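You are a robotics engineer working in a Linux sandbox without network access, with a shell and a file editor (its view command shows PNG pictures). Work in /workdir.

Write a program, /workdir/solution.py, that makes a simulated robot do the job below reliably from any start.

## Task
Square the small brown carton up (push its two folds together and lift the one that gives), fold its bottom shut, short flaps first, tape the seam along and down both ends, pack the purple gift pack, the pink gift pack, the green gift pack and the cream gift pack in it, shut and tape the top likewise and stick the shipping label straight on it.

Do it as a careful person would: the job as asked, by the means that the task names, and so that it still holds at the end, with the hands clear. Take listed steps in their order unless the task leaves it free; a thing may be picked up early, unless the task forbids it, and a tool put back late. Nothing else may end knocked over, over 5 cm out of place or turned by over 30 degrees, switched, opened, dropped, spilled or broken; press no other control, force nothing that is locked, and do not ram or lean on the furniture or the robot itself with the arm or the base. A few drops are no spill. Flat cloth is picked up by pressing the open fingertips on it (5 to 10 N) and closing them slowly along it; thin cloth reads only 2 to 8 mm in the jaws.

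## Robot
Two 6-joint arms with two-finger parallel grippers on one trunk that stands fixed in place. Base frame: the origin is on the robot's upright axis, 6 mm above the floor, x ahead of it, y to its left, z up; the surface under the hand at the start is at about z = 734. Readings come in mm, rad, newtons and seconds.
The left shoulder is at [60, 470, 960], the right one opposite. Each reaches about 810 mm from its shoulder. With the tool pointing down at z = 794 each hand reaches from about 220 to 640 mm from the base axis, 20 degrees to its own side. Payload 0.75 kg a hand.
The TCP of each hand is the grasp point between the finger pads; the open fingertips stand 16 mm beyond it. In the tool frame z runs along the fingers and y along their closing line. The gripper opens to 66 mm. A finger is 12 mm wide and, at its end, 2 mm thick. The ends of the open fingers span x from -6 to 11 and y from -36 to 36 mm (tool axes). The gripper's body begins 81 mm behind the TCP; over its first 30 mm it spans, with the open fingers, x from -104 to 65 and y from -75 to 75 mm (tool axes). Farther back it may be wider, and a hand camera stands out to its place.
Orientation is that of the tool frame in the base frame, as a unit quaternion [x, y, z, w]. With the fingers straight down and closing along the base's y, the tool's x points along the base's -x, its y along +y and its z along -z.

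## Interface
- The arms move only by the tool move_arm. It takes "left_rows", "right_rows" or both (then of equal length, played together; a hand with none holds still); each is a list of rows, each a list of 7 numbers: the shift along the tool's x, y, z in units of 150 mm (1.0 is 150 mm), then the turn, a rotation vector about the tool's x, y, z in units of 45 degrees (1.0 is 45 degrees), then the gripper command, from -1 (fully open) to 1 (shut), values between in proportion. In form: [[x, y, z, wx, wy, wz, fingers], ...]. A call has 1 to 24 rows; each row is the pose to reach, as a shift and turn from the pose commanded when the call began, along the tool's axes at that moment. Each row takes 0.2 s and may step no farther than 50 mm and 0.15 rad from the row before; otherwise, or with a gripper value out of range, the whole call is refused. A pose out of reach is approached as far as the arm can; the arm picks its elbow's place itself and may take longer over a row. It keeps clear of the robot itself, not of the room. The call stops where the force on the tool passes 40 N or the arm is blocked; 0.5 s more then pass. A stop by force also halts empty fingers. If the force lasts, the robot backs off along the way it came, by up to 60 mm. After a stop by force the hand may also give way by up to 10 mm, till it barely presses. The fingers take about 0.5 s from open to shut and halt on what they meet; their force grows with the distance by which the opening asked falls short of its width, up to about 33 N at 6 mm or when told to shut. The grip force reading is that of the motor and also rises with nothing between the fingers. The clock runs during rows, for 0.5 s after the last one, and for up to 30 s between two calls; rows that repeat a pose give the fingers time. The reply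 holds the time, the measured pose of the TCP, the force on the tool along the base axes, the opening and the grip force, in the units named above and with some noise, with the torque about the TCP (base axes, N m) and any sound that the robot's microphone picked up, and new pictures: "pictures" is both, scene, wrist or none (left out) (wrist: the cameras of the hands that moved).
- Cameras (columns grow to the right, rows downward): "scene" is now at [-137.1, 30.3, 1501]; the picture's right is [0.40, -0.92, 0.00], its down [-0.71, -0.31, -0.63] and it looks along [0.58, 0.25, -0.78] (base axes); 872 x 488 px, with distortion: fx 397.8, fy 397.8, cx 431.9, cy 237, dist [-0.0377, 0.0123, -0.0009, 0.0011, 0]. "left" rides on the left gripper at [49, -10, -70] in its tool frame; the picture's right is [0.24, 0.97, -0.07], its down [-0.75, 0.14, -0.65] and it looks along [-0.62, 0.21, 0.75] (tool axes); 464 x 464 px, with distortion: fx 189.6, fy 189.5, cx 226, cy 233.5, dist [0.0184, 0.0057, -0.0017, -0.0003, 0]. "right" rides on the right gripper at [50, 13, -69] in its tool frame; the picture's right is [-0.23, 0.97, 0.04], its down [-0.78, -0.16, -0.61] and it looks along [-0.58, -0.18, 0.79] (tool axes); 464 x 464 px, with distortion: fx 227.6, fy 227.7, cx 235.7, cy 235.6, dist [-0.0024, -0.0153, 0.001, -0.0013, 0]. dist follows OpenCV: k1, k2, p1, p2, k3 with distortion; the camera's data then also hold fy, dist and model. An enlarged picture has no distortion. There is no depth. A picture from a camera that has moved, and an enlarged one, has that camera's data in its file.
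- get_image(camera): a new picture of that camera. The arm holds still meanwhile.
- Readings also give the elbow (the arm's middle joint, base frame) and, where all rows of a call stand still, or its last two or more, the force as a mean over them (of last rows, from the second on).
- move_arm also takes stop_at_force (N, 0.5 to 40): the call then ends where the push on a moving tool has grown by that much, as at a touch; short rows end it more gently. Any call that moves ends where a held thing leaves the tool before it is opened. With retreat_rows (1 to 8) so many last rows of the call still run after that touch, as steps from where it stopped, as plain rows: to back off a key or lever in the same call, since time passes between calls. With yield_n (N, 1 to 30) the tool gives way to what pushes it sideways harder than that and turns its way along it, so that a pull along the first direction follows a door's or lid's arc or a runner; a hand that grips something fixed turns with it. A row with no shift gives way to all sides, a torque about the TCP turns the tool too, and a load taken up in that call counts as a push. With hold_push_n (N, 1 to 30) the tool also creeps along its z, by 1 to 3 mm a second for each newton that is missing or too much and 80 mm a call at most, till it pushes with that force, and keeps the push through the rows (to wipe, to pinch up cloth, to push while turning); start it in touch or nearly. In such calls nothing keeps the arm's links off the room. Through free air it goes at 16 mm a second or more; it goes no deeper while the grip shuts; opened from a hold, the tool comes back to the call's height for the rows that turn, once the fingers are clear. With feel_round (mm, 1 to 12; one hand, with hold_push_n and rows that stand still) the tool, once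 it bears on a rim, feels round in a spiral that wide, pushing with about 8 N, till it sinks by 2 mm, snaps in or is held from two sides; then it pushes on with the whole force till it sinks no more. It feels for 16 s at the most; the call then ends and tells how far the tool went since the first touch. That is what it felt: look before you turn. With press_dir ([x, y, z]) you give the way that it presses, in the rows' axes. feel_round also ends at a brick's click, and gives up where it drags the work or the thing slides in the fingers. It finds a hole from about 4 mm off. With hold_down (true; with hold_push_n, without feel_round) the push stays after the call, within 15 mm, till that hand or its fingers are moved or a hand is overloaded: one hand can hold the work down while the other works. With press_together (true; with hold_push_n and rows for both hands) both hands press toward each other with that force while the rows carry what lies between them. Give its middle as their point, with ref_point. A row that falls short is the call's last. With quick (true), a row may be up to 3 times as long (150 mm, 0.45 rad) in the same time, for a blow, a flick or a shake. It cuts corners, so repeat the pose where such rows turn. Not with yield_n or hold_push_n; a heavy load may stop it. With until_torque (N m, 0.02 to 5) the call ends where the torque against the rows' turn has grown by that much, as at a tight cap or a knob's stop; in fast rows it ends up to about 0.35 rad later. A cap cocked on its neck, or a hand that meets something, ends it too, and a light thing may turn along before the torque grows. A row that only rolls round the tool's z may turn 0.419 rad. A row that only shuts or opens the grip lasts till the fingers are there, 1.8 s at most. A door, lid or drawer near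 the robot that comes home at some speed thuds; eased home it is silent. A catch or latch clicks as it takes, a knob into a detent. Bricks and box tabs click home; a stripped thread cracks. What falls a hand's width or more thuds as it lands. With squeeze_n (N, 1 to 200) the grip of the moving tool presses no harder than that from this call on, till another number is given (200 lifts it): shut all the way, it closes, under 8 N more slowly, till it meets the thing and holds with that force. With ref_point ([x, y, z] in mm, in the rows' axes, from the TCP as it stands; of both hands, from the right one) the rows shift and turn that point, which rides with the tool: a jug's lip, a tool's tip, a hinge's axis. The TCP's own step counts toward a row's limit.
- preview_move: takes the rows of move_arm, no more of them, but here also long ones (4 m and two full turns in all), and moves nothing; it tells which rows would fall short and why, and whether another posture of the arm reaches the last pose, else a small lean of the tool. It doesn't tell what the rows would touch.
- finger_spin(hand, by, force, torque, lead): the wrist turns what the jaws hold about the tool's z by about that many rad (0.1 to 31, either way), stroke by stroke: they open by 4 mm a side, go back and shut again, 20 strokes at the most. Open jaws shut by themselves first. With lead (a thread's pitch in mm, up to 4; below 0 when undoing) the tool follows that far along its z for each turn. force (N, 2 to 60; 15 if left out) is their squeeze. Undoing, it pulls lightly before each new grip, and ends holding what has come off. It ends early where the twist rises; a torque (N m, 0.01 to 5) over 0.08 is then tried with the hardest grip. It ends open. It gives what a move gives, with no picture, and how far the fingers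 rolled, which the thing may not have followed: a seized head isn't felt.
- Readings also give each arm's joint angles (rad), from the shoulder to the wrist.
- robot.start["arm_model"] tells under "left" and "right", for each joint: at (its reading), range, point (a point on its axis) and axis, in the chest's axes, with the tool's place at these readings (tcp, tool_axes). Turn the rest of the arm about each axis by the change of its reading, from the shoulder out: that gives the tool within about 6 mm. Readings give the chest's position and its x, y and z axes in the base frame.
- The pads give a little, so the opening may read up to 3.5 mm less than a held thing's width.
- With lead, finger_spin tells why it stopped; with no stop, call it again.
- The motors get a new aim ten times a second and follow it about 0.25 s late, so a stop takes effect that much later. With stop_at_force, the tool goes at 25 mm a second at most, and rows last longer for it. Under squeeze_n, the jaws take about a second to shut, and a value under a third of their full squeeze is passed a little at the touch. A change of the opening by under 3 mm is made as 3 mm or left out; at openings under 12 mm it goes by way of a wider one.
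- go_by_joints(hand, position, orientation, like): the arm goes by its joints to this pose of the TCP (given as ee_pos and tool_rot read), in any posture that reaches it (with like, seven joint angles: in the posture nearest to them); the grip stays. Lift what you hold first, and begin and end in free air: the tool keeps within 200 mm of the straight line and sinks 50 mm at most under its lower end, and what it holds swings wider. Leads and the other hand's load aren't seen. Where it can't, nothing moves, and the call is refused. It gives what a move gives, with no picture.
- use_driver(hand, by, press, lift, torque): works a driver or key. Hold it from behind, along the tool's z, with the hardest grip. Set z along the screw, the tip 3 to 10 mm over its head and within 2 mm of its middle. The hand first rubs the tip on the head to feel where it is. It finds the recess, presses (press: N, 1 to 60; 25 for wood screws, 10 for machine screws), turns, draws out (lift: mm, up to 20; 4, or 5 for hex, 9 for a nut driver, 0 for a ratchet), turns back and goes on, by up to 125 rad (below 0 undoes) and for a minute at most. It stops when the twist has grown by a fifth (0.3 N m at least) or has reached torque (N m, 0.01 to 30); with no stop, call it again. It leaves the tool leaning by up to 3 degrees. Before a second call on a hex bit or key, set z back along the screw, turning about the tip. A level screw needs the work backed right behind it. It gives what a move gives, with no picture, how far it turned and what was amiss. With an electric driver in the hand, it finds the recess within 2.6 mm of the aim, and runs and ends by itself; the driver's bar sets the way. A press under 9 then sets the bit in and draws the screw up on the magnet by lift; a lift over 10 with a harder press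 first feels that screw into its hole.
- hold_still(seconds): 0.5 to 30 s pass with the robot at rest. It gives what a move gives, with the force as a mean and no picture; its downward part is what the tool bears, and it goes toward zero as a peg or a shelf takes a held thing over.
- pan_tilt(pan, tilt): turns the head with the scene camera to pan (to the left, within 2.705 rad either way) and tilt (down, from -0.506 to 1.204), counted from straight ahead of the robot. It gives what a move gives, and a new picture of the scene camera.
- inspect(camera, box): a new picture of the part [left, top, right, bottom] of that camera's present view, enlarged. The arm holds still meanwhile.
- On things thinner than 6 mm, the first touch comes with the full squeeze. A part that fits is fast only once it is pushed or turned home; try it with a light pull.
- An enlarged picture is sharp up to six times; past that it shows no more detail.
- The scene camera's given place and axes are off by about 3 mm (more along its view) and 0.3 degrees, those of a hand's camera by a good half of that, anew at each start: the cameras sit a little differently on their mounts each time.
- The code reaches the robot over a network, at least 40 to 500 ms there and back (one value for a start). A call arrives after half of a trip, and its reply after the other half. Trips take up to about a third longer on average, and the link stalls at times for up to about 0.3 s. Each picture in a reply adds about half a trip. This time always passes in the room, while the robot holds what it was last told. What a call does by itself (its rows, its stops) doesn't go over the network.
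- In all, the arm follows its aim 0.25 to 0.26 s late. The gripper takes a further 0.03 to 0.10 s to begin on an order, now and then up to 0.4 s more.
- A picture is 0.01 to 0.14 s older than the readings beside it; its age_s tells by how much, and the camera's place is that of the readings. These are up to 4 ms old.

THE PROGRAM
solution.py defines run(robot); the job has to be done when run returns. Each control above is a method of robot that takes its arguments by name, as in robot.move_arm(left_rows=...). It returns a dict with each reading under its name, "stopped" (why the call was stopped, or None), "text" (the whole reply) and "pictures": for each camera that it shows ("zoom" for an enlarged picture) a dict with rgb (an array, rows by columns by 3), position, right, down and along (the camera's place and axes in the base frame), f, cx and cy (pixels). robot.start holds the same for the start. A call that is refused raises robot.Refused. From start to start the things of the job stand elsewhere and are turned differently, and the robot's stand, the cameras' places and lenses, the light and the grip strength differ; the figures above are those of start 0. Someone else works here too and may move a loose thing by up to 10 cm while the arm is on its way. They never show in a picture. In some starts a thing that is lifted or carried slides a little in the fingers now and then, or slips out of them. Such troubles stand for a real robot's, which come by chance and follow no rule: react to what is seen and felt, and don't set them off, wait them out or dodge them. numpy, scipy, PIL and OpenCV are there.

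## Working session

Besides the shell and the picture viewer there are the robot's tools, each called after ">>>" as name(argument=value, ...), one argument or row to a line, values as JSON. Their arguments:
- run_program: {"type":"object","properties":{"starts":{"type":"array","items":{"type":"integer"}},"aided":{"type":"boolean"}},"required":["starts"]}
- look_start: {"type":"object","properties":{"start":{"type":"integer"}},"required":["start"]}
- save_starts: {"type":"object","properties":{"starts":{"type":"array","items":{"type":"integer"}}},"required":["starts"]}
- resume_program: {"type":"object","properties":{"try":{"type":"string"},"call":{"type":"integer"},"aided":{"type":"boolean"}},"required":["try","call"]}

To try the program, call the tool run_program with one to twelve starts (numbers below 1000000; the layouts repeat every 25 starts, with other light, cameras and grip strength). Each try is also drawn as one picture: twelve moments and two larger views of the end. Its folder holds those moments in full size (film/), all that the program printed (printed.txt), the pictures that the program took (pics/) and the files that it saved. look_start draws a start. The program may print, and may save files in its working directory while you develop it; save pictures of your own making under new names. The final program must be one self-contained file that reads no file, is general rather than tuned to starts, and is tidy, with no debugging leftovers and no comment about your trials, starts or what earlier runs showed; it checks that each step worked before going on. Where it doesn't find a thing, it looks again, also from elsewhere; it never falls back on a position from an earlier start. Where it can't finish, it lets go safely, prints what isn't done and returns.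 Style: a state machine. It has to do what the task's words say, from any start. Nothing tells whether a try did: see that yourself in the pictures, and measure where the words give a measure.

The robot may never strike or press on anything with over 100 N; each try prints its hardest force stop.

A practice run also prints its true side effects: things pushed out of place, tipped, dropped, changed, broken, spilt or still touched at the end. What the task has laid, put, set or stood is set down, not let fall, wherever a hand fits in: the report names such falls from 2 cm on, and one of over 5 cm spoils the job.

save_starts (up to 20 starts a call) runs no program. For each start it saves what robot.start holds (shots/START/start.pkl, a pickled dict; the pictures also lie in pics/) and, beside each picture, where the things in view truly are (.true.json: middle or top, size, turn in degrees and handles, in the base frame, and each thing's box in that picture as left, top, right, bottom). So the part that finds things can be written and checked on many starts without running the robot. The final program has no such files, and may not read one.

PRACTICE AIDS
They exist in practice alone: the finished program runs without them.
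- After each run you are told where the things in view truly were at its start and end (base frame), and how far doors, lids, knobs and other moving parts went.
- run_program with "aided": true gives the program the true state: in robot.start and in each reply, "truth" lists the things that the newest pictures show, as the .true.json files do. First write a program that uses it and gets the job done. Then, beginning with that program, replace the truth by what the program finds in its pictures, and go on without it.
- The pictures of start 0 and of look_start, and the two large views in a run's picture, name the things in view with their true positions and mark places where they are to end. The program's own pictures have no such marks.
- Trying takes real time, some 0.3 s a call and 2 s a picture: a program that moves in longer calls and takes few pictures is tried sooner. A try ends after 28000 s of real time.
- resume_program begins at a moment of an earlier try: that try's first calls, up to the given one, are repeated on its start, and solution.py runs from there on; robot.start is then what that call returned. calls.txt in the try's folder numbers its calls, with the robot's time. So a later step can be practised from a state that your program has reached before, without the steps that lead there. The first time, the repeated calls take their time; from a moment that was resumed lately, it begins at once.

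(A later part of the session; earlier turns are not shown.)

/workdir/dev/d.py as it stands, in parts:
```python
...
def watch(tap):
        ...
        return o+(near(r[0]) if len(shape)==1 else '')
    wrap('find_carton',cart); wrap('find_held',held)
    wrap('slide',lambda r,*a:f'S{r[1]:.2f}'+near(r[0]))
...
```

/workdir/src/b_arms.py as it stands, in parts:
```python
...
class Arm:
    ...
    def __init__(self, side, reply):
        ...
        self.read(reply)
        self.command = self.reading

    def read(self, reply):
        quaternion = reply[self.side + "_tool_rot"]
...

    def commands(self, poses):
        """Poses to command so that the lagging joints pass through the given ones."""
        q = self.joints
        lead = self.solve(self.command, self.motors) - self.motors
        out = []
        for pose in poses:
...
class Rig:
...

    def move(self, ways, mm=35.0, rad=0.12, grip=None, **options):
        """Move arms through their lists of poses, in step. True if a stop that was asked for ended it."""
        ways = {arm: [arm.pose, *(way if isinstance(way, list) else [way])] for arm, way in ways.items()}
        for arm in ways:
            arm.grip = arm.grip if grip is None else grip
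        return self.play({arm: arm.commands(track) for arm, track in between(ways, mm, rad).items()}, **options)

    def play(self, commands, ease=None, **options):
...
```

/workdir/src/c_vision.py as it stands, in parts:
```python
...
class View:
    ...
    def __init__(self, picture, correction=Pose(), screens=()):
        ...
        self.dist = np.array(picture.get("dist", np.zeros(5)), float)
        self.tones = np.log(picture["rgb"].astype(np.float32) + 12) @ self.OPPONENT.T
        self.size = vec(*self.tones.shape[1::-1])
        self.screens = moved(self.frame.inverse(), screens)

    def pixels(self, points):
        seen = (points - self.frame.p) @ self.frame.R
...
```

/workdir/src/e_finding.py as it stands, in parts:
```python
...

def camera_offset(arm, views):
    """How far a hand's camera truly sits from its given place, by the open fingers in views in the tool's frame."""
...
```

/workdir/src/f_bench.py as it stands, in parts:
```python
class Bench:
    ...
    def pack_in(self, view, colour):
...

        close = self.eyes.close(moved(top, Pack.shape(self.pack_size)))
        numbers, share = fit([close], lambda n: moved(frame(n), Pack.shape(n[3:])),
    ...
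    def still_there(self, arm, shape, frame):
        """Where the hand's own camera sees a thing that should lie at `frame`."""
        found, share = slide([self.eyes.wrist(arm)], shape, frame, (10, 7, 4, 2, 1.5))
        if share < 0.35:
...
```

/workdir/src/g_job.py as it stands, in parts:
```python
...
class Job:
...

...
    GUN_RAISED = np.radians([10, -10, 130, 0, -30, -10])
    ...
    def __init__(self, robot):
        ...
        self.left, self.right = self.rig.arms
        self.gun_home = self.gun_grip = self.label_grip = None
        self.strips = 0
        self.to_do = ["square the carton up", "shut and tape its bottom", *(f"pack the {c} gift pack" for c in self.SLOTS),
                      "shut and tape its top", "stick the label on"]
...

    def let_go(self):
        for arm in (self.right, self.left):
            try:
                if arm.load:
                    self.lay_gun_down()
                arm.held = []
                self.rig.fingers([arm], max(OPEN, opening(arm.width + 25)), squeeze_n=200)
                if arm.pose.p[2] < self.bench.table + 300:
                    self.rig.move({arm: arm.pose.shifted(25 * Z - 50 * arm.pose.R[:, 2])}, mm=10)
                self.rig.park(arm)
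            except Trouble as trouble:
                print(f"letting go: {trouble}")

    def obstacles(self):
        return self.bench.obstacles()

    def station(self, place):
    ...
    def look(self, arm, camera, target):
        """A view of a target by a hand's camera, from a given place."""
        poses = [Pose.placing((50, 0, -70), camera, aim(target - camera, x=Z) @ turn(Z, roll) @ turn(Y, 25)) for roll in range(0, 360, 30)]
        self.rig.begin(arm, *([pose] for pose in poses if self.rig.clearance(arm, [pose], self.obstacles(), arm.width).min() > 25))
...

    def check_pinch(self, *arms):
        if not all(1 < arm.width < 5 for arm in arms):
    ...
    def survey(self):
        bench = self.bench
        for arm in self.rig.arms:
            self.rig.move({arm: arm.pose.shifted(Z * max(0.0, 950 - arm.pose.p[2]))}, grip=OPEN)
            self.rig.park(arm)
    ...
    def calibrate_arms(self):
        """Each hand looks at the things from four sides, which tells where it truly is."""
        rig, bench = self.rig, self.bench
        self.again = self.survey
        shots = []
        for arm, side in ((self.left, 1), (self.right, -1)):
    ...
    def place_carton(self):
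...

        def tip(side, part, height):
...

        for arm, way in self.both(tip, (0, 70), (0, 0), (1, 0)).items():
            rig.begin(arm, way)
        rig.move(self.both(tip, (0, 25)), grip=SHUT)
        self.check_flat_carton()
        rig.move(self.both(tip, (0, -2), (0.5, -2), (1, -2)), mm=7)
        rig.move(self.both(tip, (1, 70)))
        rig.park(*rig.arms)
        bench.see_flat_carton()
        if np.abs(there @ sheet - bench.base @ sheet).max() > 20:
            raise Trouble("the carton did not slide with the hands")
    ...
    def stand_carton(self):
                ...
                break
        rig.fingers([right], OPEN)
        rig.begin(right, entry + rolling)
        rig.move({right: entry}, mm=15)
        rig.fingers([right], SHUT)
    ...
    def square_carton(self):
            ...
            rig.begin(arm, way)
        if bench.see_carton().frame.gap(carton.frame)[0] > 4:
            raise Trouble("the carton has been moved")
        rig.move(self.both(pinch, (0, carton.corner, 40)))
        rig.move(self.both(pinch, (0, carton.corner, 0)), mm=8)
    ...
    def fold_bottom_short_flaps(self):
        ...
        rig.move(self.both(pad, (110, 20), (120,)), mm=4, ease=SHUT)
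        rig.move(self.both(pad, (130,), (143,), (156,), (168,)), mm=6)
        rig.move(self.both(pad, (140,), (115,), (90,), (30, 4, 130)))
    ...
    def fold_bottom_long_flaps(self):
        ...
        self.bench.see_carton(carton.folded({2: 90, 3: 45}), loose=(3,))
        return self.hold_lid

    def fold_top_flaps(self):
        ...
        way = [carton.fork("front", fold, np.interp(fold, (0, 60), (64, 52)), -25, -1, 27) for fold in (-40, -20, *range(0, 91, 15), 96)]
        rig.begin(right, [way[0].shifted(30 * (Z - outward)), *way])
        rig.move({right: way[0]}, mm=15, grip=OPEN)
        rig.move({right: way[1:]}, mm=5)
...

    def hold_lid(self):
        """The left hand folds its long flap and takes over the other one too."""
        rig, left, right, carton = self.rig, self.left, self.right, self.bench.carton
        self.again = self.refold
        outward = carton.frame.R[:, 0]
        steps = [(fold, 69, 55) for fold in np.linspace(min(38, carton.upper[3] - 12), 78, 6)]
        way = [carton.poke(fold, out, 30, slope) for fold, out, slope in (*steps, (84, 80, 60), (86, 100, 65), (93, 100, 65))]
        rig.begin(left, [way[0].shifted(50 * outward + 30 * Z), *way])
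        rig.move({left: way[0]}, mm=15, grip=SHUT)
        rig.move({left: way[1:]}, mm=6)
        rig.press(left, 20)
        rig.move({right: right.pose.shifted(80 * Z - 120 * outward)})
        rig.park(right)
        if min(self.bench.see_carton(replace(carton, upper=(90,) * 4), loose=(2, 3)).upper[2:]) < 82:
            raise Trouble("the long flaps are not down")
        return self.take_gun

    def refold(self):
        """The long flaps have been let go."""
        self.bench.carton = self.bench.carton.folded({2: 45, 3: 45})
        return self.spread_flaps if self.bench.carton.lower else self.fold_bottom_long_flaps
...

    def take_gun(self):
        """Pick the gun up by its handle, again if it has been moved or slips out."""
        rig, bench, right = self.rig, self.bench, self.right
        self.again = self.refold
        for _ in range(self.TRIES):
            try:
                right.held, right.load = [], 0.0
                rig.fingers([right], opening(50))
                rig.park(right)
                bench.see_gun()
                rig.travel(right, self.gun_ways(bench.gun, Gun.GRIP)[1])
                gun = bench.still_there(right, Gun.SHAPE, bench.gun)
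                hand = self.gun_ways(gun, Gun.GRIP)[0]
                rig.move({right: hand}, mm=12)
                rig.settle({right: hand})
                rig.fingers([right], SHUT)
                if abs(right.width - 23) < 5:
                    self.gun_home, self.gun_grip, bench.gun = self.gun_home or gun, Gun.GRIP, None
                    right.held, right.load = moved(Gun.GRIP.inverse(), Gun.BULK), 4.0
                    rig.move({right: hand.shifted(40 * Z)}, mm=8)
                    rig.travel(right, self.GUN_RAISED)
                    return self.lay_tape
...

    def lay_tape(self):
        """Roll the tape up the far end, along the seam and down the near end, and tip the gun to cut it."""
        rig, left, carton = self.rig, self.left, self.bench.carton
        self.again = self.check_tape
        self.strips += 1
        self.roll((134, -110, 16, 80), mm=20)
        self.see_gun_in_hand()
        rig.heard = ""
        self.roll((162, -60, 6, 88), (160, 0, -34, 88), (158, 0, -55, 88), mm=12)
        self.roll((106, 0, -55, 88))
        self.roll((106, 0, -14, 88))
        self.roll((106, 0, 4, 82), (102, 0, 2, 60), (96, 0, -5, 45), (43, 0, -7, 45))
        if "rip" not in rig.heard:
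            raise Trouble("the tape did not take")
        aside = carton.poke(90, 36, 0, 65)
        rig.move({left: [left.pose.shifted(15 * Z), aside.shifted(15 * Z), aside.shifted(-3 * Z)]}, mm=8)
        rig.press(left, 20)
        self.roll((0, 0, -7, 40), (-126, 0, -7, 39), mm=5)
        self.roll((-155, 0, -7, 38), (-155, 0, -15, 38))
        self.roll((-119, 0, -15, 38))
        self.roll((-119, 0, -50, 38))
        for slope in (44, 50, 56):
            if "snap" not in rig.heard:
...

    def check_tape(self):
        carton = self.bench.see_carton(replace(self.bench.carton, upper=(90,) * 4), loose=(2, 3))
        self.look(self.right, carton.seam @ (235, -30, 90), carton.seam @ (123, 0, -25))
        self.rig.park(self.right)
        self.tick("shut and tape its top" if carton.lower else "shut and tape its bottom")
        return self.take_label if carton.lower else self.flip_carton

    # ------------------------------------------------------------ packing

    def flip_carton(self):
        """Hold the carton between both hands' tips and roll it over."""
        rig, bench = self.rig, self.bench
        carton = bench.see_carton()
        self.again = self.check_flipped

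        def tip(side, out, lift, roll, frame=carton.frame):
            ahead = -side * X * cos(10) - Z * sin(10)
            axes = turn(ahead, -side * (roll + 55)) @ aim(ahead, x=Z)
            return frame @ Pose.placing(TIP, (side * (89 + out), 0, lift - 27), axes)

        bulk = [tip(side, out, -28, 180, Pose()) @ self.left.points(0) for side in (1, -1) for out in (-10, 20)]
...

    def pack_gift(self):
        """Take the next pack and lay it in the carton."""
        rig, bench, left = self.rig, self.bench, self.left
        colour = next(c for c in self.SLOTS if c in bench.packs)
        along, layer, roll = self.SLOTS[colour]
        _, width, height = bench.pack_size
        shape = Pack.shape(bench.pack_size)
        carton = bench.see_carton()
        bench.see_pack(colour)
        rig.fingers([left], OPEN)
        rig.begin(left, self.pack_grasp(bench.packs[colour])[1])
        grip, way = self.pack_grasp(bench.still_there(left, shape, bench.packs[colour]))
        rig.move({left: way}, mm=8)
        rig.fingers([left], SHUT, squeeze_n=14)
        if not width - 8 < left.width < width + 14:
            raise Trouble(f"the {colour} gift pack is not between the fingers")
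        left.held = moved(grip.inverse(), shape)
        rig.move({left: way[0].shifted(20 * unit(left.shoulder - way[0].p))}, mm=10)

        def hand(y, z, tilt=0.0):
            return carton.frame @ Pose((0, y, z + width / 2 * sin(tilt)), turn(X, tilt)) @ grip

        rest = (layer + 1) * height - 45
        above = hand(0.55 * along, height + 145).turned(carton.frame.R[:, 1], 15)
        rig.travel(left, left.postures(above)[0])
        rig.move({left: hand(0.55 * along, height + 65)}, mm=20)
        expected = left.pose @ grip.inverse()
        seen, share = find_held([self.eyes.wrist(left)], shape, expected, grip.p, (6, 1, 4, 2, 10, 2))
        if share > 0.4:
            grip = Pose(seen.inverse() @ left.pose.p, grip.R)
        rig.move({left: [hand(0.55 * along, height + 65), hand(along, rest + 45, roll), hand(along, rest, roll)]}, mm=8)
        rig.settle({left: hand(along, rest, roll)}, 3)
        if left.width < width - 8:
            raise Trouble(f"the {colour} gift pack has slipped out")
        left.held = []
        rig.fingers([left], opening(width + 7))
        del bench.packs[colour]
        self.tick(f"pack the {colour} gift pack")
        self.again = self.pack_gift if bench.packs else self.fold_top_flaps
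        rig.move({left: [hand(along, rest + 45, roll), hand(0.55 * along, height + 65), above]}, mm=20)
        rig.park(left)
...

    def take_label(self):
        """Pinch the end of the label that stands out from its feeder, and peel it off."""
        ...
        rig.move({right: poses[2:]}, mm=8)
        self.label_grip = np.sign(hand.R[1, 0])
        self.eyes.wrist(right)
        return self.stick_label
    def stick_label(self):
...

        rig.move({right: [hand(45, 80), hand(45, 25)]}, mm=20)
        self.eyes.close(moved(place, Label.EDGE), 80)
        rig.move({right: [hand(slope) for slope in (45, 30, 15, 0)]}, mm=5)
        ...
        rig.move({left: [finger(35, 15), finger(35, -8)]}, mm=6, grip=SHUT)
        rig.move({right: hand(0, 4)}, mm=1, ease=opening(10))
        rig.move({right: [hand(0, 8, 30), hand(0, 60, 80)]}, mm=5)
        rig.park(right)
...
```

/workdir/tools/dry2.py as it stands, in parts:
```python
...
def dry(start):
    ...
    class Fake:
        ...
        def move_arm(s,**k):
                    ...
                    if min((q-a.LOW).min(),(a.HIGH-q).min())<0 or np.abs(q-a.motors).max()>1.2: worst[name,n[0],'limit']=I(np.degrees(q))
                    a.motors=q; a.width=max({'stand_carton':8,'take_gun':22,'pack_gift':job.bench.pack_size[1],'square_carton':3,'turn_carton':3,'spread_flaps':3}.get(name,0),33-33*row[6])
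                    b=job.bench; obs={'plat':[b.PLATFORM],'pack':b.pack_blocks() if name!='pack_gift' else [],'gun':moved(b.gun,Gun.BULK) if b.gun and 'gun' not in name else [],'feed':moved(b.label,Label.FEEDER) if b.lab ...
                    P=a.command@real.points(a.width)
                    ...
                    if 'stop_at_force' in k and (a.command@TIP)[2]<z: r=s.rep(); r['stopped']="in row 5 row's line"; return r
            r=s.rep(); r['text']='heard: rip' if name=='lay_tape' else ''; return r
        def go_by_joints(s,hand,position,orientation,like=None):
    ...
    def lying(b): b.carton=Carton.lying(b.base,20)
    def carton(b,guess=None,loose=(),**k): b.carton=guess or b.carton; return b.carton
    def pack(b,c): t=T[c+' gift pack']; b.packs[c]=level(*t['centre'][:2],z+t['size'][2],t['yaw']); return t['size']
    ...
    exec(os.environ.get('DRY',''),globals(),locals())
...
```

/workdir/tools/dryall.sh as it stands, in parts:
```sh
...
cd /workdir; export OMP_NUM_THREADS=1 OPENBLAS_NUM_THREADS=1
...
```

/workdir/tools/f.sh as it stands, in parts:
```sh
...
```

View /workdir/v/a.png

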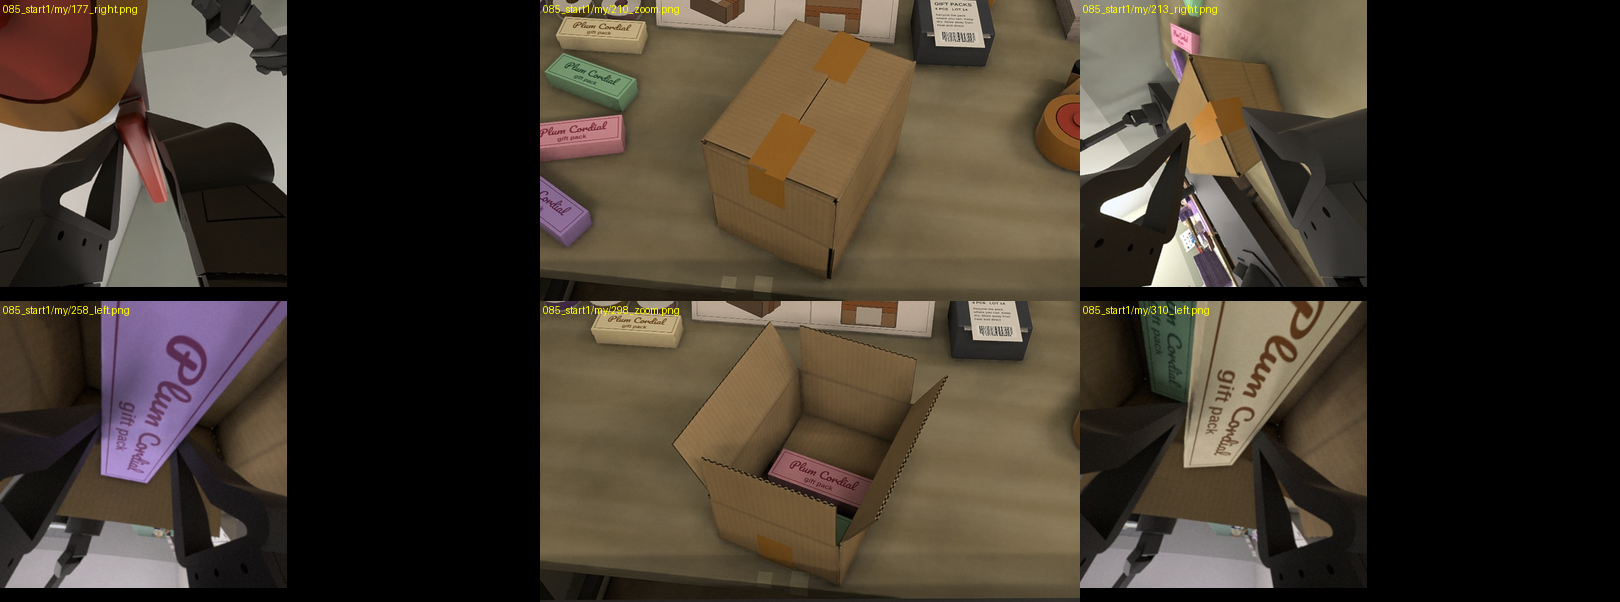

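```bash
cd /workdir && tools/f.sh 176 198 | sed 's/rip, //g'; python3 tools/last.py taperun 2>/dev/null | head -30; grep -n "^def " dev/x.py | tail -22 | cut -c1-90
```

```text
#176 L461 r p[463,-190,1134] F[-6,-2,-5] w21.8
#178 L461 r p[558,-118,1062] F[2,1,-1] w21.8
#179 L461 r p[520,-104,1065] F[12,0,-6] w22.6
   !! ['heard: rip']
#180 L461 r p[519,-101,1102] F[5,-2,-9] w22.6
   !! ['heard: rip']
#181 L461 r p[438,-59,1116] F[8,5,-4] w21.8
#182 L461 r p[364,-20,1088] F[6,6,-3] w21.8
   !! ['heard: rip']
#183 L461 r p[338,-7,1087] F[5,4,-3] w21.8
   !! ['heard: rip']
#184 L479 l p[430,27,941] F[2,-1,2] w0.0
#185 L480 l p[431,26,939] F[2,0,6] w0.0
#186 L480 l p[431,25,939] F[2,-2,9] w0.0
#187 L480 l p[432,24,939] F[2,-1,12] w0.0
#188 L480 l p[433,23,939] F[2,-3,15] w0.0
#189 L480 l p[433,23,939] F[-2,2,16] w0.0
#190 L461 r p[240,42,1076] F[-1,-7,1] w21.8
   !! ['heard: snap, rip']
#191 L461 r p[175,76,1075] F[1,-5,2] w21.8
   !! ['heard: rip']
#192 L461 r p[145,92,1059] F[0,0,-1] w21.8
#193 L461 r p[169,75,1056] F[-4,10,-6] w22.2
   !! ['heard: rip']
#194 L461 r p[174,76,1024] F[-3,4,-1] w22.2
   !! ['heard: rip']
#195 L461 r p[140,93,1094] F[0,1,-9] w22.2
#196 L461 r p[195,-152,1177] F[0,6,-3] w22.2
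   !! ['heard: snap']
#197 L461 r p[198,-163,1178] F[2,6,-3] w22.2
#198 L494 r p[517,-392,1119] F[-6,-1,-4] w21.8
499:def press(s,a,n=20,d=-Z):
507:def longs(s,end='bottom'):
518:def takegun(s):
525:def steer(s,a,*qs,step=.09,**k):
531:def takegun(s):
539:def tape(s,xf=106,xn=-118):
554:def gunback(s):
562:def flip(s,tilt=25,n=12):
575:def track(ways,mm,rad):
583:def flip(s,tilt=28,bite=20,w=60):
594:def flip(s,tilt=10,bite=17,w=0,psi=55,to=(0,0,0)):
607:def frame(s):
612:def spread(s,deg=60):
619:def spread(s,deg=65,to=(385,-15),yaw=-25):
625:def pack(s,name,along,layer,roll1,sq=14):
645:def topshorts(s,deep=163):
659:def toplongs(s):
673:def topshorts(s,deep=163):
684:def toplongs(s):
696:def tape(s,xf=110,xn=-120,a0=88,a1=44):
710:def takelabel(s,tilt=25):
718:def putlabel(s,tilt=36):
```

```bash
cd /workdir && python3 tools/last.py tape; grep -n "def gp\|def gunpose\|def roller\|^GG\|^GRIP" -A3 dev/x.py | tail -12; grep -E "^#(18[1-3]|19[0-4]) " runs/085_start1/full.txt | sed 's/.*q\[/[/' | tr '\n' ' '
```

```text
def tape(s,xf=110,xn=-120,a0=88,a1=44):
    L,R=s.left,s.right; F,th=s.m['F']; S=seam(s); s.heard=[]
    assert gmove(s,[(165,-60,10,a0),(162,0,-30,a0),(160,0,-52,a0)],mm=12)
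    assert gmove(s,[(xf,0,-52,a0)],mm=4); gshow(s)
    assert gmove(s,[(xf,0,-10,a0)],mm=4); gshow(s)
    assert gmove(s,[(112,0,8,a0-6),(106,0,8,60),(98,0,2,45),(45,0,0,45)],mm=4,rad=.04); gshow(s)
    assert 'rip' in s.heard or type(s.robot).__name__=='Fake'
    PL=lambda r,h:lpush(F,L,90,r,0,65,0,-1).shifted(Z*h)
    s.move({L:[L.pose.shifted(Z*15),PL(36,15),PL(36,-3)]},mm=8); press(s,L)
    assert gmove(s,[(0,0,0,40),(-125,0,0,40)],mm=5); gshow(s)
    assert gmove(s,[(-156,0,0,a1),(-156,0,-12,a1)],mm=4); gshow(s)
    assert gmove(s,[(xn,0,-12,a1)],mm=4); gshow(s)
    assert gmove(s,[(xn,0,-52,a1)],mm=4); gshow(s); s.show('',R)
    assert gmove(s,[(-180,0,-45,a1),(-215,0,10,a1)],mm=6); gshow(s)
262:def roller(s): return s.right.pose@HG.inverse()@ROLLER
263-def gshow(s,tag=''):
264-    K=s.right.pose@HG.inverse(); print(f'#{s.n} {tag} roller{I(K@ROLLER)} al {math.degrees(math.asin(-K.R[2,0])):.0f} FR{I(s.right.force)} e{I(s.right.reading.p-s.right.command.p)} w{s.right.width} FL{I(s.left.force)}')
265-def gmove(s,pts,**k): return s.move({s.right:[gunat(vec(*p[:3]),p[3])@HG for p in pts]},carrying=True,**k)
[39,8,108,-44,-35,12] [52,7,117,-19,-36,-31] [57,6,118,-10,-35,-38] [75,9,117,20,-39,-68] [86,13,112,37,-43,-82] [91,16,109,43,-45,-85] [87,14,114,36,-43,-77] [87,18,115,32,-49,-72] 
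```

```bash
cd /workdir && python3 tools/last.py pack | tail -9; python3 - <<'E'
exec(open('tools/k.py').read())
from d import states
j=pickle.loads(states('085')[215]); S=j.bench.carton.seam
c=loadpic('runs/085_start1/my/210_zoom.png'); v=View(c,Pose(c['shift']))
np.set_printoptions(precision=2)
for n,P in dict(top=[(90,10,0),(90,50,0),(0,10,0),(-80,10,0),(-80,-50,0)],near=[(-124,0,-25),(-124,50,-25),(-124,0,-70)]).items(): print(n,*[v.tone(S@(grid(3,3,1)+p)) for p in P])
v,rgb=pview('runs/085_start1/my/213_right.png',j.right)
print('far',*[v.tone(S@(grid(0,3,1)+p)) for p in [(124,0,-25),(124,50,-25),(124,-50,-25),(124,0,-70),(100,0,0),(100,50,0)]])
E
```

```text
    way=s.begin(L,*ways); s.move({L:way[0]},grip=OPEN); s.settle({L:way[0]},2); assert s.move({L:way[1]},mm=8); s.settle({L:way[1]},2,1)
    s.fingers(L,SHUT,squeeze_n=sq); s.show(f'{name} roll {roll}',L); L.load=1.5
    assert s.move({L:way[0].shifted(unit(L.shoulder-c)*20)},mm=10,carrying=True)
    P=lambda al,z,r:F@Pose((0,al,-45+h/2+layer*h+z+w/2*sin(abs(r))),turn(X,r))@H
    top=P(along*.55,190-layer*h,0).turned(F.R[:,1],15)
    assert s.move({L:[Pose((400,280,1000),L.pose.toward(top,.5).R),top.shifted(F.R[:,0]*60+Z*20),top,P(along*.55,110-layer*h,0)]},mm=25,carrying=True); s.settle({L:P(along*.55,110-layer*h,0)},2,1); s.snap(F.p+Z*50,170,name)
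    print('   held',I((L.pose@H.inverse()).inverse()@vec(*s.T[name+' gift pack']['centre'])))
    assert s.move({L:[P(along,45,roll1),P(along,0,roll1)]},mm=8,carrying=True); s.settle({L:P(along,0,roll1)},2,1); s.show('',L); s.snap(F.p+Z*50,170,name); L.load=0
    s.fingers(L,G(w+7)); s.move({L:[P(along,45,roll1),P(along*.55,110-layer*h,0),top,top.shifted(F.R[:,0]*150+Z*20)]},mm=20); s.snap(F.p+Z*30,170,'gift'); print('   box',I(frame(s)[0].p-F.p))
top [4.51 0.59 1.  ] [4.67 0.34 0.51] [4.69 0.34 0.5 ] [4.5  0.59 1.  ] [4.73 0.34 0.51]
near [4.29 0.57 1.06] [4.49 0.33 0.52] [4.52 0.33 0.52]
far [4.37 0.58 0.98] [4.52 0.34 0.57] [4.52 0.34 0.57] [4.25 0.12 0.17] [4.9  0.51 0.84] [5.   0.3  0.49]
```

```bash
cd /workdir && python3 - <<'E'
import sys; sys.path.insert(0,'tools'); from ed import *
sub('b','''    def commands(self, poses):
        """Poses to command so that the lagging joints pass through the given ones."""
        q = self.joints
        lead = self.solve(self.command, self.motors) - self.motors
''','''    def commands(self, poses, start=None):
        """Poses to command so that the lagging joints pass through the given ones."""
        q = self.solve(start or self.pose, self.joints)
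        lead = self.solve(self.command, self.motors) + self.zero - q
''','''    def move(self, ways, mm=35.0, rad=0.12, grip=None, **options):
        """Move arms through their lists of poses, in step. True if a stop that was asked for ended it."""
        ways = {arm: [arm.pose, *(way if isinstance(way, list) else [way])] for arm, way in ways.items()}
        for arm in ways:
            arm.grip = arm.grip if grip is None else grip
        return self.play({arm: arm.commands(track) for arm, track in between(ways, mm, rad).items()}, **options)
''','''    def move(self, ways, mm=35.0, rad=0.12, grip=None, onward=False, **options):
        """Move arms through their lists of poses, in step. True if a stop that was asked for ended it.

        With `onward` a way begins at the last goal and not where the arm is, so a push is kept up."""
        ways = {arm: [arm.goal if onward else arm.pose, *(way if isinstance(way, list) else [way])] for arm, way in ways.items()}
        for arm, way in ways.items():
            arm.goal, arm.grip = way[-1], arm.grip if grip is None else grip
        return self.play({arm: arm.commands(track, ways[arm][0]) for arm, track in between(ways, mm, rad).items()}, **options)
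''',"        self.command = self.reading\n\n    def read","        self.command = self.goal = self.reading\n\n    def read")
sub('c','''        self.tones = np.log(picture["rgb"].astype(np.float32) + 12) @ self.OPPONENT.T
''','''        self.tones = np.log(picture["rgb"].astype(np.float32) + 12) @ self.OPPONENT.T
''','''    def pixels(self, points):''','''    def unprinted(self, point):
        """This view without the thin dark lines on things as far away as the point."""
        plain = copy.copy(self)
        patch = np.ones((2 * math.ceil(self.scale(point) + 0.5) + 1,) * 2, np.uint8)
        colours = cv2.GaussianBlur(self.tones, (0, 0), 0.7) @ np.linalg.inv(self.OPPONENT.T)
        plain.tones = cv2.morphologyEx(colours, cv2.MORPH_CLOSE, patch) @ self.OPPONENT.T
        return plain

    def pixels(self, points):''')
sub('f',"close = self.eyes.close(moved(top, Pack.shape(self.pack_size)))","close = self.eyes.close(moved(top, Pack.shape(self.pack_size))).unprinted(top.p)")
E
cat > /tmp/t.py <<'E'
exec(open('tools/k.py').read())
ims=[]
for f,col in zip(['009','011','013','015'],Pack.TONES):
    c=loadpic(f'runs/085_start1/my/{f}_zoom.png'); t=c['truth'][col+' gift pack']; tab=736.
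    for plain in (0,1):
        v=View(c); top=level(*t['centre'][:2],tab+35,t['yaw']+3).shifted((3,-3,0))
        if plain: v=v.unprinted(top.p)
        fr=lambda n:level(*n[:2],tab+n[5],n[2]); b=lambda n:moved(fr(n),Pack.shape(n[3:]))
        n,s=fit([v],b,(*top.p[:2],top.yaw,*Pack.SIZE),(15,15,10,5,2,2),(10,7,4,2,1.2)); print(col,plain,n-np.r_[t['centre'][:2],t['yaw'],t['size']],round(s,2))
    ims.append(draw(v,b(n),c['rgb']))
tile(ims,2,sc=.7)
E
python3 /tmp/t.py
```

```text
purple 0 [ 0.7 -0.9  0.8 -5.7 -2.5  4.4] 0.65
purple 1 [ 3.1  0.9  0.7 -0.2 -0.4 -2.2] 0.86
pink 0 [ 1.1 -0.5  0.4 -2.7 -4.7  3.5] 0.81
pink 1 [ 3.3  0.9  0.3 -0.7 -0.  -1.7] 0.86
green 0 [ 0.4 -0.1  0.  -5.9 -4.6  4.3] 0.79
green 1 [ 3.9  1.6 -0.  -0.4 -0.1 -2.1] 0.86
cream 0 [ 0.9  1.3  0.7 -3.5 -4.4  2.7] 0.81
cream 1 [ 3.4  2.3  0.7 -0.7  0.1 -1.6] 0.84
```

View /workdir/v/a.png

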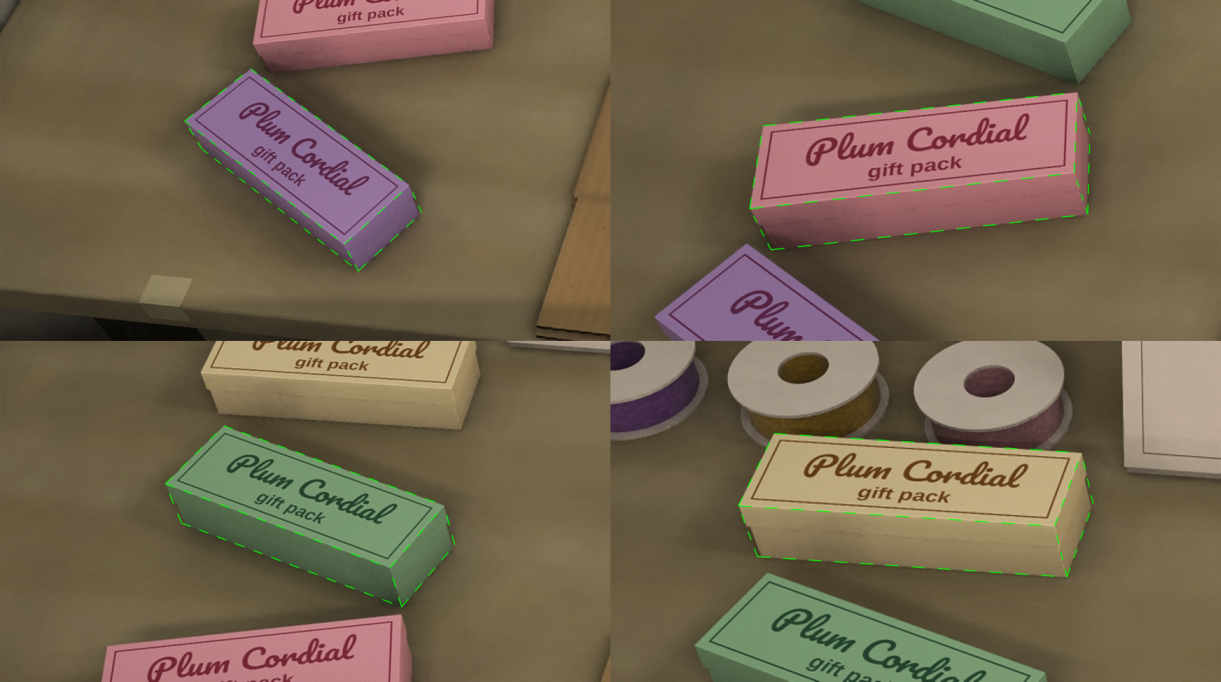

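```bash
cd /workdir && python3 - <<'E'
import sys; sys.path.insert(0,'tools'); from ed import *
sub('f',"Pack.shape(n[3:]))","Pack.shape(n[3:] - 2 * Z))",
"found, share = slide([self.eyes.wrist(arm)], shape","found, share = slide([self.eyes.wrist(arm).unprinted(frame.p)], shape")
sub('e','''def camera_offset(''','''def find_tape(view, face, places):
    """For places along a face's x axis: whether there is tape to the left of it, and whether to the right."""
    spots = face @ np.array([[(x, y, 0) for y in (-60, 60, -7, 7)] for x in places], float)
    warmth = view.at(view.pixels(spots), cv2.GaussianBlur(view.tones, (0, 0), 1.5))[..., 1:].sum(-1)
    card = np.median(warmth[:, :2], axis=0).max()
    return warmth[:, 2:] > card + 0.25


def camera_offset(''')
sub('g','''        self.gun_home = self.gun_grip = self.label_grip = None
        self.strips = 0
''','''        self.gun_home = self.gun_grip = self.label_grip = self.pack_way = None
''',"    OPENING, SQUARING, BOTTOM_UP, UPRIGHT = (380, 90), (380, 10, 0), (395, -25, 65), (384, 14, 65)",
"    OPENING, SQUARING, BOTTOM_UP, UPRIGHT, LABELLING = (380, 90), (380, 10, 0), (395, -25, 65), (384, 14, 65), (384, 85, 100)",
"@ turn(Z, roll) @ turn(Y, 25)) for roll","@ turn(Z, roll) @ turn(Y, 12)) for roll",
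'''
        def tip(side, part, height):
            return base.toward(there, part) @ Pose.placing(TIP, (-35, 160 * side - 85, height), aim(-Z, x=-X))

        for arm, way in self.both(tip, (0, 70), (0, 0), (1, 0)).items():
            rig.begin(arm, way)
        rig.move(self.both(tip, (0, 25)), grip=SHUT)
        self.check_flat_carton()
        rig.move(self.both(tip, (0, -2), (0.5, -2), (1, -2)), mm=7)
        rig.move(self.both(tip, (1, 70)))
        rig.park(*rig.arms)
''','''        self.drag(base, there, (-35, -85, 8), 160, self.check_flat_carton)
''','''        rig, bench = self.rig, self.bench
        bench.see_flat_carton()
        base,''','''        bench = self.bench
        bench.see_flat_carton()
        base,''',
'''    def check_pinch(self''','''    def drag(self, frame, there, middle, spread, check):
        """Slide the carton from one frame to another, under two fingertips on either side of its point `middle`."""
        def tip(side, part, height):
            axes = aim(-Z * cos(10) - side * Y * sin(10), x=-X)
            return frame.toward(there, part) @ Pose.placing(TIP, middle + vec(0, side * spread, height), axes)

        self.rig.fingers(self.rig.arms, SHUT)
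        for arm, way in self.both(tip, (0, 60), (0, 0), (1, 0)).items():
            self.rig.begin(arm, way)
        check()
        self.rig.move(self.both(tip, (0, 15)))
        self.rig.move(self.both(tip, (0, -12), (0.5, -12), (1, -12)), mm=7)
        self.rig.move(self.both(tip, (1, 60)))

    def check_unmoved(self):
        before = self.bench.carton.frame
        if self.bench.see_carton().frame.gap(before)[0] > 4:
            raise Trouble("the carton has been moved")

    def check_pinch(self''',
'''        self.drag(base, there, (-35, -85, 8), 160, self.check_flat_carton)
''','''        self.drag(base, there, (-35, -85, 8), 160, self.check_flat_carton)
        self.rig.park(self.left, self.right)
''',
'''        if bench.see_carton().frame.gap(carton.frame)[0] > 4:
            raise Trouble("the carton has been moved")
''','''        self.check_unmoved()
''',
'''        rig.begin(right, [way[0].shifted(30 * (Z - outward)), *way])
        rig.move({right: way[0]}, mm=15, grip=OPEN)''','''        rig.fingers([right], OPEN)
        rig.begin(right, [way[0].shifted(30 * (Z - outward)), *way])
        rig.move({right: way[0]}, mm=15)''',
"(130,), (143,), (156,), (168,)), mm=6)","(130,), (143,), (156,), (168,), (175,)), mm=6)")
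fn('g','let_go','''
    def let_go(self):
        """Put down what the hands hold and draw them back; the left one stays on the lid if the taping goes on."""
        rig = self.rig
        for arm in [self.right] if self.state == self.take_gun else [self.right, self.left]:
            try:
                if arm.held and arm.width > 15:
                    self.lay_gun_down() if arm is self.right else self.lay_pack_back()
                arm.held, arm.load = [], 0.0
                rig.fingers([arm], max(OPEN, opening(arm.width + 25)), squeeze_n=200)
                if arm.pose.p[2] < self.bench.table + 300:
                    rig.move({arm: arm.pose.shifted(25 * Z - 50 * arm.pose.R[:, 2])}, mm=10)
                rig.park(arm)
            except Trouble as trouble:
                print(f"letting go: {trouble}")
''')
fn('g','hold_lid','''
    def hold_lid(self):
        """The left hand folds its long flap and takes over the other one too."""
        rig, left, right, carton = self.rig, self.left, self.right, self.bench.carton
        self.again = self.check_tape
        outward = carton.frame.R[:, 0]
        steps = [(fold, 69, 55) for fold in np.linspace(min(38, carton.upper[3] - 12), 78, 6)]
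        way = [carton.poke(fold, out, 30, slope) for fold, out, slope in (*steps, (84, 80, 60), (86, 100, 65), (93, 100, 65))]
        rig.fingers([left], SHUT)
        rig.begin(left, [way[0].shifted(50 * outward + 30 * Z), *way])
        rig.move({left: way[0]}, mm=15)
        rig.move({left: way[1:]}, mm=6)
        rig.press(left, 20)
        if right.pose.gap(carton.frame)[0] < 200:
            rig.move({right: right.pose.shifted(80 * Z - 120 * outward)})
        rig.park(right)
        if min(self.bench.see_carton(replace(carton, upper=(90,) * 4), loose=(2, 3)).upper[2:]) < 82:
            raise Trouble("the long flaps are not down")
        return self.take_gun
''')
fn('g','refold','')
fn('g','take_gun','''
    def take_gun(self):
        rig, bench, right = self.rig, self.bench, self.right
        rig.fingers([right], opening(50))
        bench.see_gun()
        rig.travel(right, self.gun_ways(bench.gun, Gun.GRIP)[1])
        gun = bench.still_there(right, Gun.SHAPE, bench.gun)
        hand = self.gun_ways(gun, Gun.GRIP)[0]
        rig.move({right: hand}, mm=12)
        rig.settle({right: hand})
        rig.fingers([right], SHUT)
        if abs(right.width - 23) > 5:
            raise Trouble("the gun's handle is not between the fingers")
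        self.gun_home, self.gun_grip, bench.gun = self.gun_home or gun, Gun.GRIP, None
        right.held, right.load = moved(Gun.GRIP.inverse(), Gun.BULK), 4.0
        rig.move({right: hand.shifted(40 * Z)}, mm=8)
        rig.travel(right, self.GUN_RAISED)
        self.roll((134, -110, 16, 80), mm=20, onward=False)
        self.see_gun_in_hand()
        return self.lay_tape
''')
fn('g','roll','''
    def roll(self, *steps, mm=4.0, onward=True):
        """Take the gun's roller through places in the seam's frame, each with the handle's slope; gives what was heard."""
        seam, self.rig.heard = self.bench.carton.seam, ""
        self.rig.move({self.right: [seam @ Pose.placing(Gun.ROLLER, place, aim(-Y, x=X * cos(slope) - Z * sin(slope))) @ self.gun_grip
                                    for *place, slope in steps]}, mm=mm, rad=min(0.08, mm / 100), onward=onward)
        return self.rig.heard
''')
fn('g','lay_tape','''
    def lay_tape(self):
        """Roll the tape up the far end, along the seam and down the near end, and tip the gun to cut it."""
        rig, left, carton = self.rig, self.left, self.bench.carton
        self.again = self.take_gun
        self.roll((162, -60, 6, 88), (160, 0, -34, 88), (158, 0, -58, 88), mm=12)
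        if "rip" not in self.roll((108, 0, -58, 88), (108, 0, -14, 88)):
            self.roll((165, 0, -14, 88), (165, -60, 30, 88), mm=12)
            raise Trouble("the tape did not take")
        self.roll((108, 0, 4, 82), (102, 0, 0, 60), (96, 0, -9, 45), (43, 0, -11, 45))
        aside = carton.poke(90, 36, 0, 65)
        rig.move({left: [left.pose.shifted(15 * Z), aside.shifted(15 * Z), aside.shifted(-3 * Z)]}, mm=8)
        rig.press(left, 20)
        self.roll((0, 0, -11, 40), (-110, 0, -11, 39), (-126, 0, -7, 38), (-155, 0, -7, 38), (-155, 0, -15, 38))
        self.roll((-119, 0, -15, 38), (-119, 0, -55, 38))
        for slope in (44, 50, 56):
            if "snap" in self.roll((-119, 0, -57, slope)):
                break
        self.roll((-160, 0, -50, 45), (-178, 0, 10, 45), mm=6)
        self.roll((-185, -30, 45, 60), (-100, -200, 60, 75), mm=12)
        return self.put_gun_back
''')
fn('g','check_tape','''
    def check_tape(self):
        """The tape has to cover the whole seam and reach well down both ends."""
        bench = self.bench
        carton = bench.see_carton(replace(bench.carton, upper=(90, 90, 70, 70)), loose=(2, 3))
        if min(carton.upper[2:]) < 80:
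            self.again = self.spread_flaps if carton.lower else self.fold_bottom_long_flaps
            raise Trouble("the long flaps have come up")
        bench.carton = replace(carton, upper=(90,) * 4)
        near, far = (carton.seam @ Pose(123.5 * way * X, aim(way * X, x=-Z)) for way in (-1, 1))
        view, down = self.eyes.close(carton.blocks()[4:8]), range(12, 33, 5)
        seam, near = find_tape(view, carton.seam, range(-110, 111, 5)).all(1), find_tape(view, near, down).any(1)
        far = find_tape(self.look(self.right, far @ (-90, -30, 110), far @ (25, 0, 0)), far, down).any(1)
        self.rig.park(self.right)
        self.again = self.hold_lid
        if seam.mean() < 0.92 or min(near.mean(), far.mean()) < 0.8:
            raise Trouble(f"tape covers {seam.mean():.0%} of the seam, {near.mean():.0%} and {far.mean():.0%} of the ends")
        self.tick("shut and tape its top" if carton.lower else "shut and tape its bottom")
        return self.clear_feeder if carton.lower else self.flip_carton
''')
fn('g','pack_gift','''
    def pack_gift(self):
        """Take the next pack and lay it in the carton."""
        rig, bench, left = self.rig, self.bench, self.left
        colour = next(c for c in self.SLOTS if c in bench.packs)
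        along, layer, roll = self.SLOTS[colour]
        _, width, height = bench.pack_size
        shape = Pack.shape(bench.pack_size)
        carton = bench.see_carton()
        bench.see_pack(colour)
        rig.fingers([left], OPEN)
        rig.begin(left, self.pack_grasp(bench.packs[colour])[1])
        grip, self.pack_way = self.pack_grasp(bench.still_there(left, shape, bench.packs[colour]))
        rig.move({left: self.pack_way}, mm=8)
        rig.fingers([left], SHUT, squeeze_n=14)
        if not width - 6 < left.width < width + 12:
            raise Trouble(f"the {colour} gift pack is not between the fingers")
        left.held = moved(grip.inverse(), shape)
        rig.move({left: self.pack_way[0].shifted(20 * unit(left.shoulder - left.pose.p))}, mm=10)

        def hand(y, z, tilt=0.0):
            return carton.frame @ Pose((0, y, z + width / 2 * sin(tilt)), turn(X, tilt)) @ grip

        rest = (layer + 1) * height - 45
        above = hand(0.55 * along, height + 145).turned(carton.frame.R[:, 1], 15)
        rig.travel(left, left.postures(above)[0])
        self.check_unmoved()
        rig.move({left: hand(0.55 * along, height + 65)}, mm=20)
        expected = left.pose @ grip.inverse()
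        seen, share = find_held([self.eyes.wrist(left).unprinted(expected.p)], shape, expected, grip.p, (6, 1, 4, 2, 10, 2))
        if share > 0.4:
            grip = Pose(seen.inverse() @ left.pose.p, grip.R)
        rig.move({left: [hand(0.55 * along, height + 65), hand(along, rest + 45, roll), hand(along, rest, roll)]}, mm=8)
        rig.settle({left: hand(along, rest, roll)}, 3)
        if left.width < width - 6:
            raise Trouble(f"the {colour} gift pack has slipped out")
        left.held = []
        rig.fingers([left], max(OPEN, opening(left.width + 9)))
        rig.move({left: [hand(along, rest + 45, roll), hand(0.55 * along, height + 100)]}, mm=15)
        laid = carton.frame @ Pose((0, along, rest))
        share = slide([self.eyes.wrist(left).unprinted(laid.p)], shape, laid, (12, 7, 4, 3))[1]
        rig.move({left: above})
        rig.park(left)
        if share < 0.3 and bench.pack_in(self.eyes.scene(), colour):
            raise Trouble(f"the {colour} gift pack does not lie in the carton")
        del bench.packs[colour]
        self.tick(f"pack the {colour} gift pack")
        return self.pack_gift if bench.packs else self.fold_top_flaps

    def lay_pack_back(self):
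        rig, left = self.rig, self.left
        if left.pose.gap(self.bench.carton.frame)[0] < 140:
            rig.move({left: left.pose.shifted(Z * (self.bench.table + 220 - left.pose.p[2]))}, mm=15)
        rig.begin(left, self.pack_way)
        rig.move({left: self.pack_way}, mm=8)
''')
sub('g','''    def take_label(self):''','''    def clear_feeder(self):
        """Slide the carton away from the label's feeder."""
        carton, there = self.bench.see_carton(), self.station(self.LABELLING)
        self.drag(carton.seam, there.seam, (0, 0, 0), 72, self.check_unmoved)
        self.bench.carton = there
        self.rig.park(self.left, self.right)
        if vec(*self.bench.see_carton().frame.gap(there.frame)) @ (1, 100) > 50:
            raise Trouble("the carton did not slide with the hands")
        return self.take_label

    def take_label(self):''')
sub('tools/dry2.py',"h.slide=lambda","h.find_tape=lambda v,f,p:np.ones((3,2),bool); View.unprinted=lambda v,p:v; h.slide=lambda",
"b.carton=guess or b.carton;","b.carton=replace(guess,upper=(90,)*4) if guess and guess.upper[2]==70 else guess or b.carton;",
"or name=='pack_gift' else []}","or name=='pack_gift' and a.command.gap(b.carton.frame)[0]>100 else []}")
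sub('dev/d.py',"    wrap('find_carton',cart);","    wrap('find_tape',lambda r,*a:'T'+''.join('.<>#'[a+2*b] for a,b in r).replace('#####','='))\n    wrap('find_carton',cart);")
E
tools/dryall.sh
```

```text
0 347 at/[360,120,-8]/:12 take_gun/r/carton447:5 at/[365,-5,65]/:16
1 346 at/[380,90,0]/:20 take_gun/r/carton447:5 at/[395,-25,65]/:44
2 351 at/[370,110,-8]/:14 take_gun/r/carton447:5 at/[375,-15,65]/:15
3 348 at/[380,90,0]/:35 take_gun/r/carton447:5 at/[395,-25,65]/:48
4 347 at/[350,110,4]/:2 open_carton/l/pack192:6 open_carton/l/pack195:4 open_carton/l/pack205:7 open_carton/l/pack211:-2 take_gun/r/carton447:5 at/[355,-25,65]/:6 flip_carton/r/gun548:8 take_label/r/feed682:7 stick_label/r/limit:[76,24,93,-57,65,178]
5 352 at/[380,90,0]/:22 take_gun/r/carton447:5 at/[395,-25,65]/:45
6 342 at/[380,90,0]/:19 take_gun/r/carton447:5 at/[385,-25,65]/:15 pack_gift/l/carton609:-1 pack_gift/l/carton611:-2 pack_gift/l/carton612:1 pack_gift/l/carton616:-2 pack_gift/l/carton623:0
7 347 at/[370,110,0]/:15 take_gun/r/carton447:5 at/[395,-25,65]/:16
8 345 at/[380,60,0]/:14 take_gun/r/carton447:5 at/[395,-25,65]/:45 lay_tape/r/plat482:8
9 347 at/[380,90,0]/:45 take_gun/r/carton447:5 at/[395,-25,65]/:54
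10 351 at/[380,110,0]/:15 take_gun/r/carton447:5 at/[395,-15,65]/:13
11 347 at/[380,100,-4]/:12 take_gun/r/carton447:5 at/[385,-15,65]/:12
```

```bash
cd /workdir && python3 - <<'E'
import sys; sys.path.insert(0,'tools'); from ed import *
sub('g',"(134, -110, 16, 80)","(138, -125, 35, 80)",
"        rig.move({right: [hand(45, 80), hand(45, 25)]}, mm=20)\n","        rig.begin(right, [hand(45, 80), hand(0)])\n        rig.move({right: hand(45, 25)}, mm=20)\n",
"        self.label_grip = np.sign(hand.R[1, 0])\n","        self.label_grip, right.held = np.sign(hand.R[1, 0]), [box((-40, 40), (-50, 50), (0, 115))]\n",
"        rig.move({right: hand(0, 4)}, mm=1, ease=opening(10))\n","        right.held = []\n        rig.move({right: hand(0, 4)}, mm=1, ease=opening(10))\n")
E
cat > tools/s.py <<'E'
"""short summary of the newest n runs"""
import sys,glob,re
a=sys.argv[1:] or ['1']; runs=sorted(glob.glob('/workdir/runs/*_start*'))
runs=runs[-int(a[0]):] if len(a[0])<3 else [r for r in runs if r.split('/')[-1][:3] in a]
for r in runs:
    print('==',r.split('/')[-1]); low={}; line=[]
    try: L=open(r+'/out.txt').read().split('\n')
    except OSError: print(open(r+'/printed.txt').read()[-800:]); continue
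    bad=False
    for l in L:
        if not l.startswith('@'):
            if l: print(' ',re.sub(r' \(the readings.*','',l)[:170]); bad=not l.startswith(' ')
            continue
        for k,v in re.findall(r'#\d+([A-Za-z]+)(\d\.\d\d)',l): low[k]=min(low.get(k,9),float(v))
        head=l.split(' #')[0]; notes=[n for n in l.split(' #')[1:] if re.search(r'ERR|Ly|\dT.*[.<>]|\dH.*roller|\dX|cal',n) or bad]
        F=re.search(r' F(\d+)',head)
        notes=[re.sub(r' \[.*\](\[)',r'\1',n) if 'cal' in n else n for n in notes]
        if notes or bad or 'END' in l or F and int(F[1])>27: print(' ',re.sub(r' \d+s$','',head),*['#'+n for n in notes])
        bad=False
    print('  low',*[f'{k}{v:.2f}' for k,v in low.items()])
E
python3 tools/dry2.py 4
```

```text
4 349 at/[350,110,4]/:2 open_carton/l/pack192:6 open_carton/l/pack195:4 open_carton/l/pack205:7 open_carton/l/pack211:-2 at/[355,-25,65]/:6 flip_carton/r/gun548:8 take_label/r/feed682:7
```

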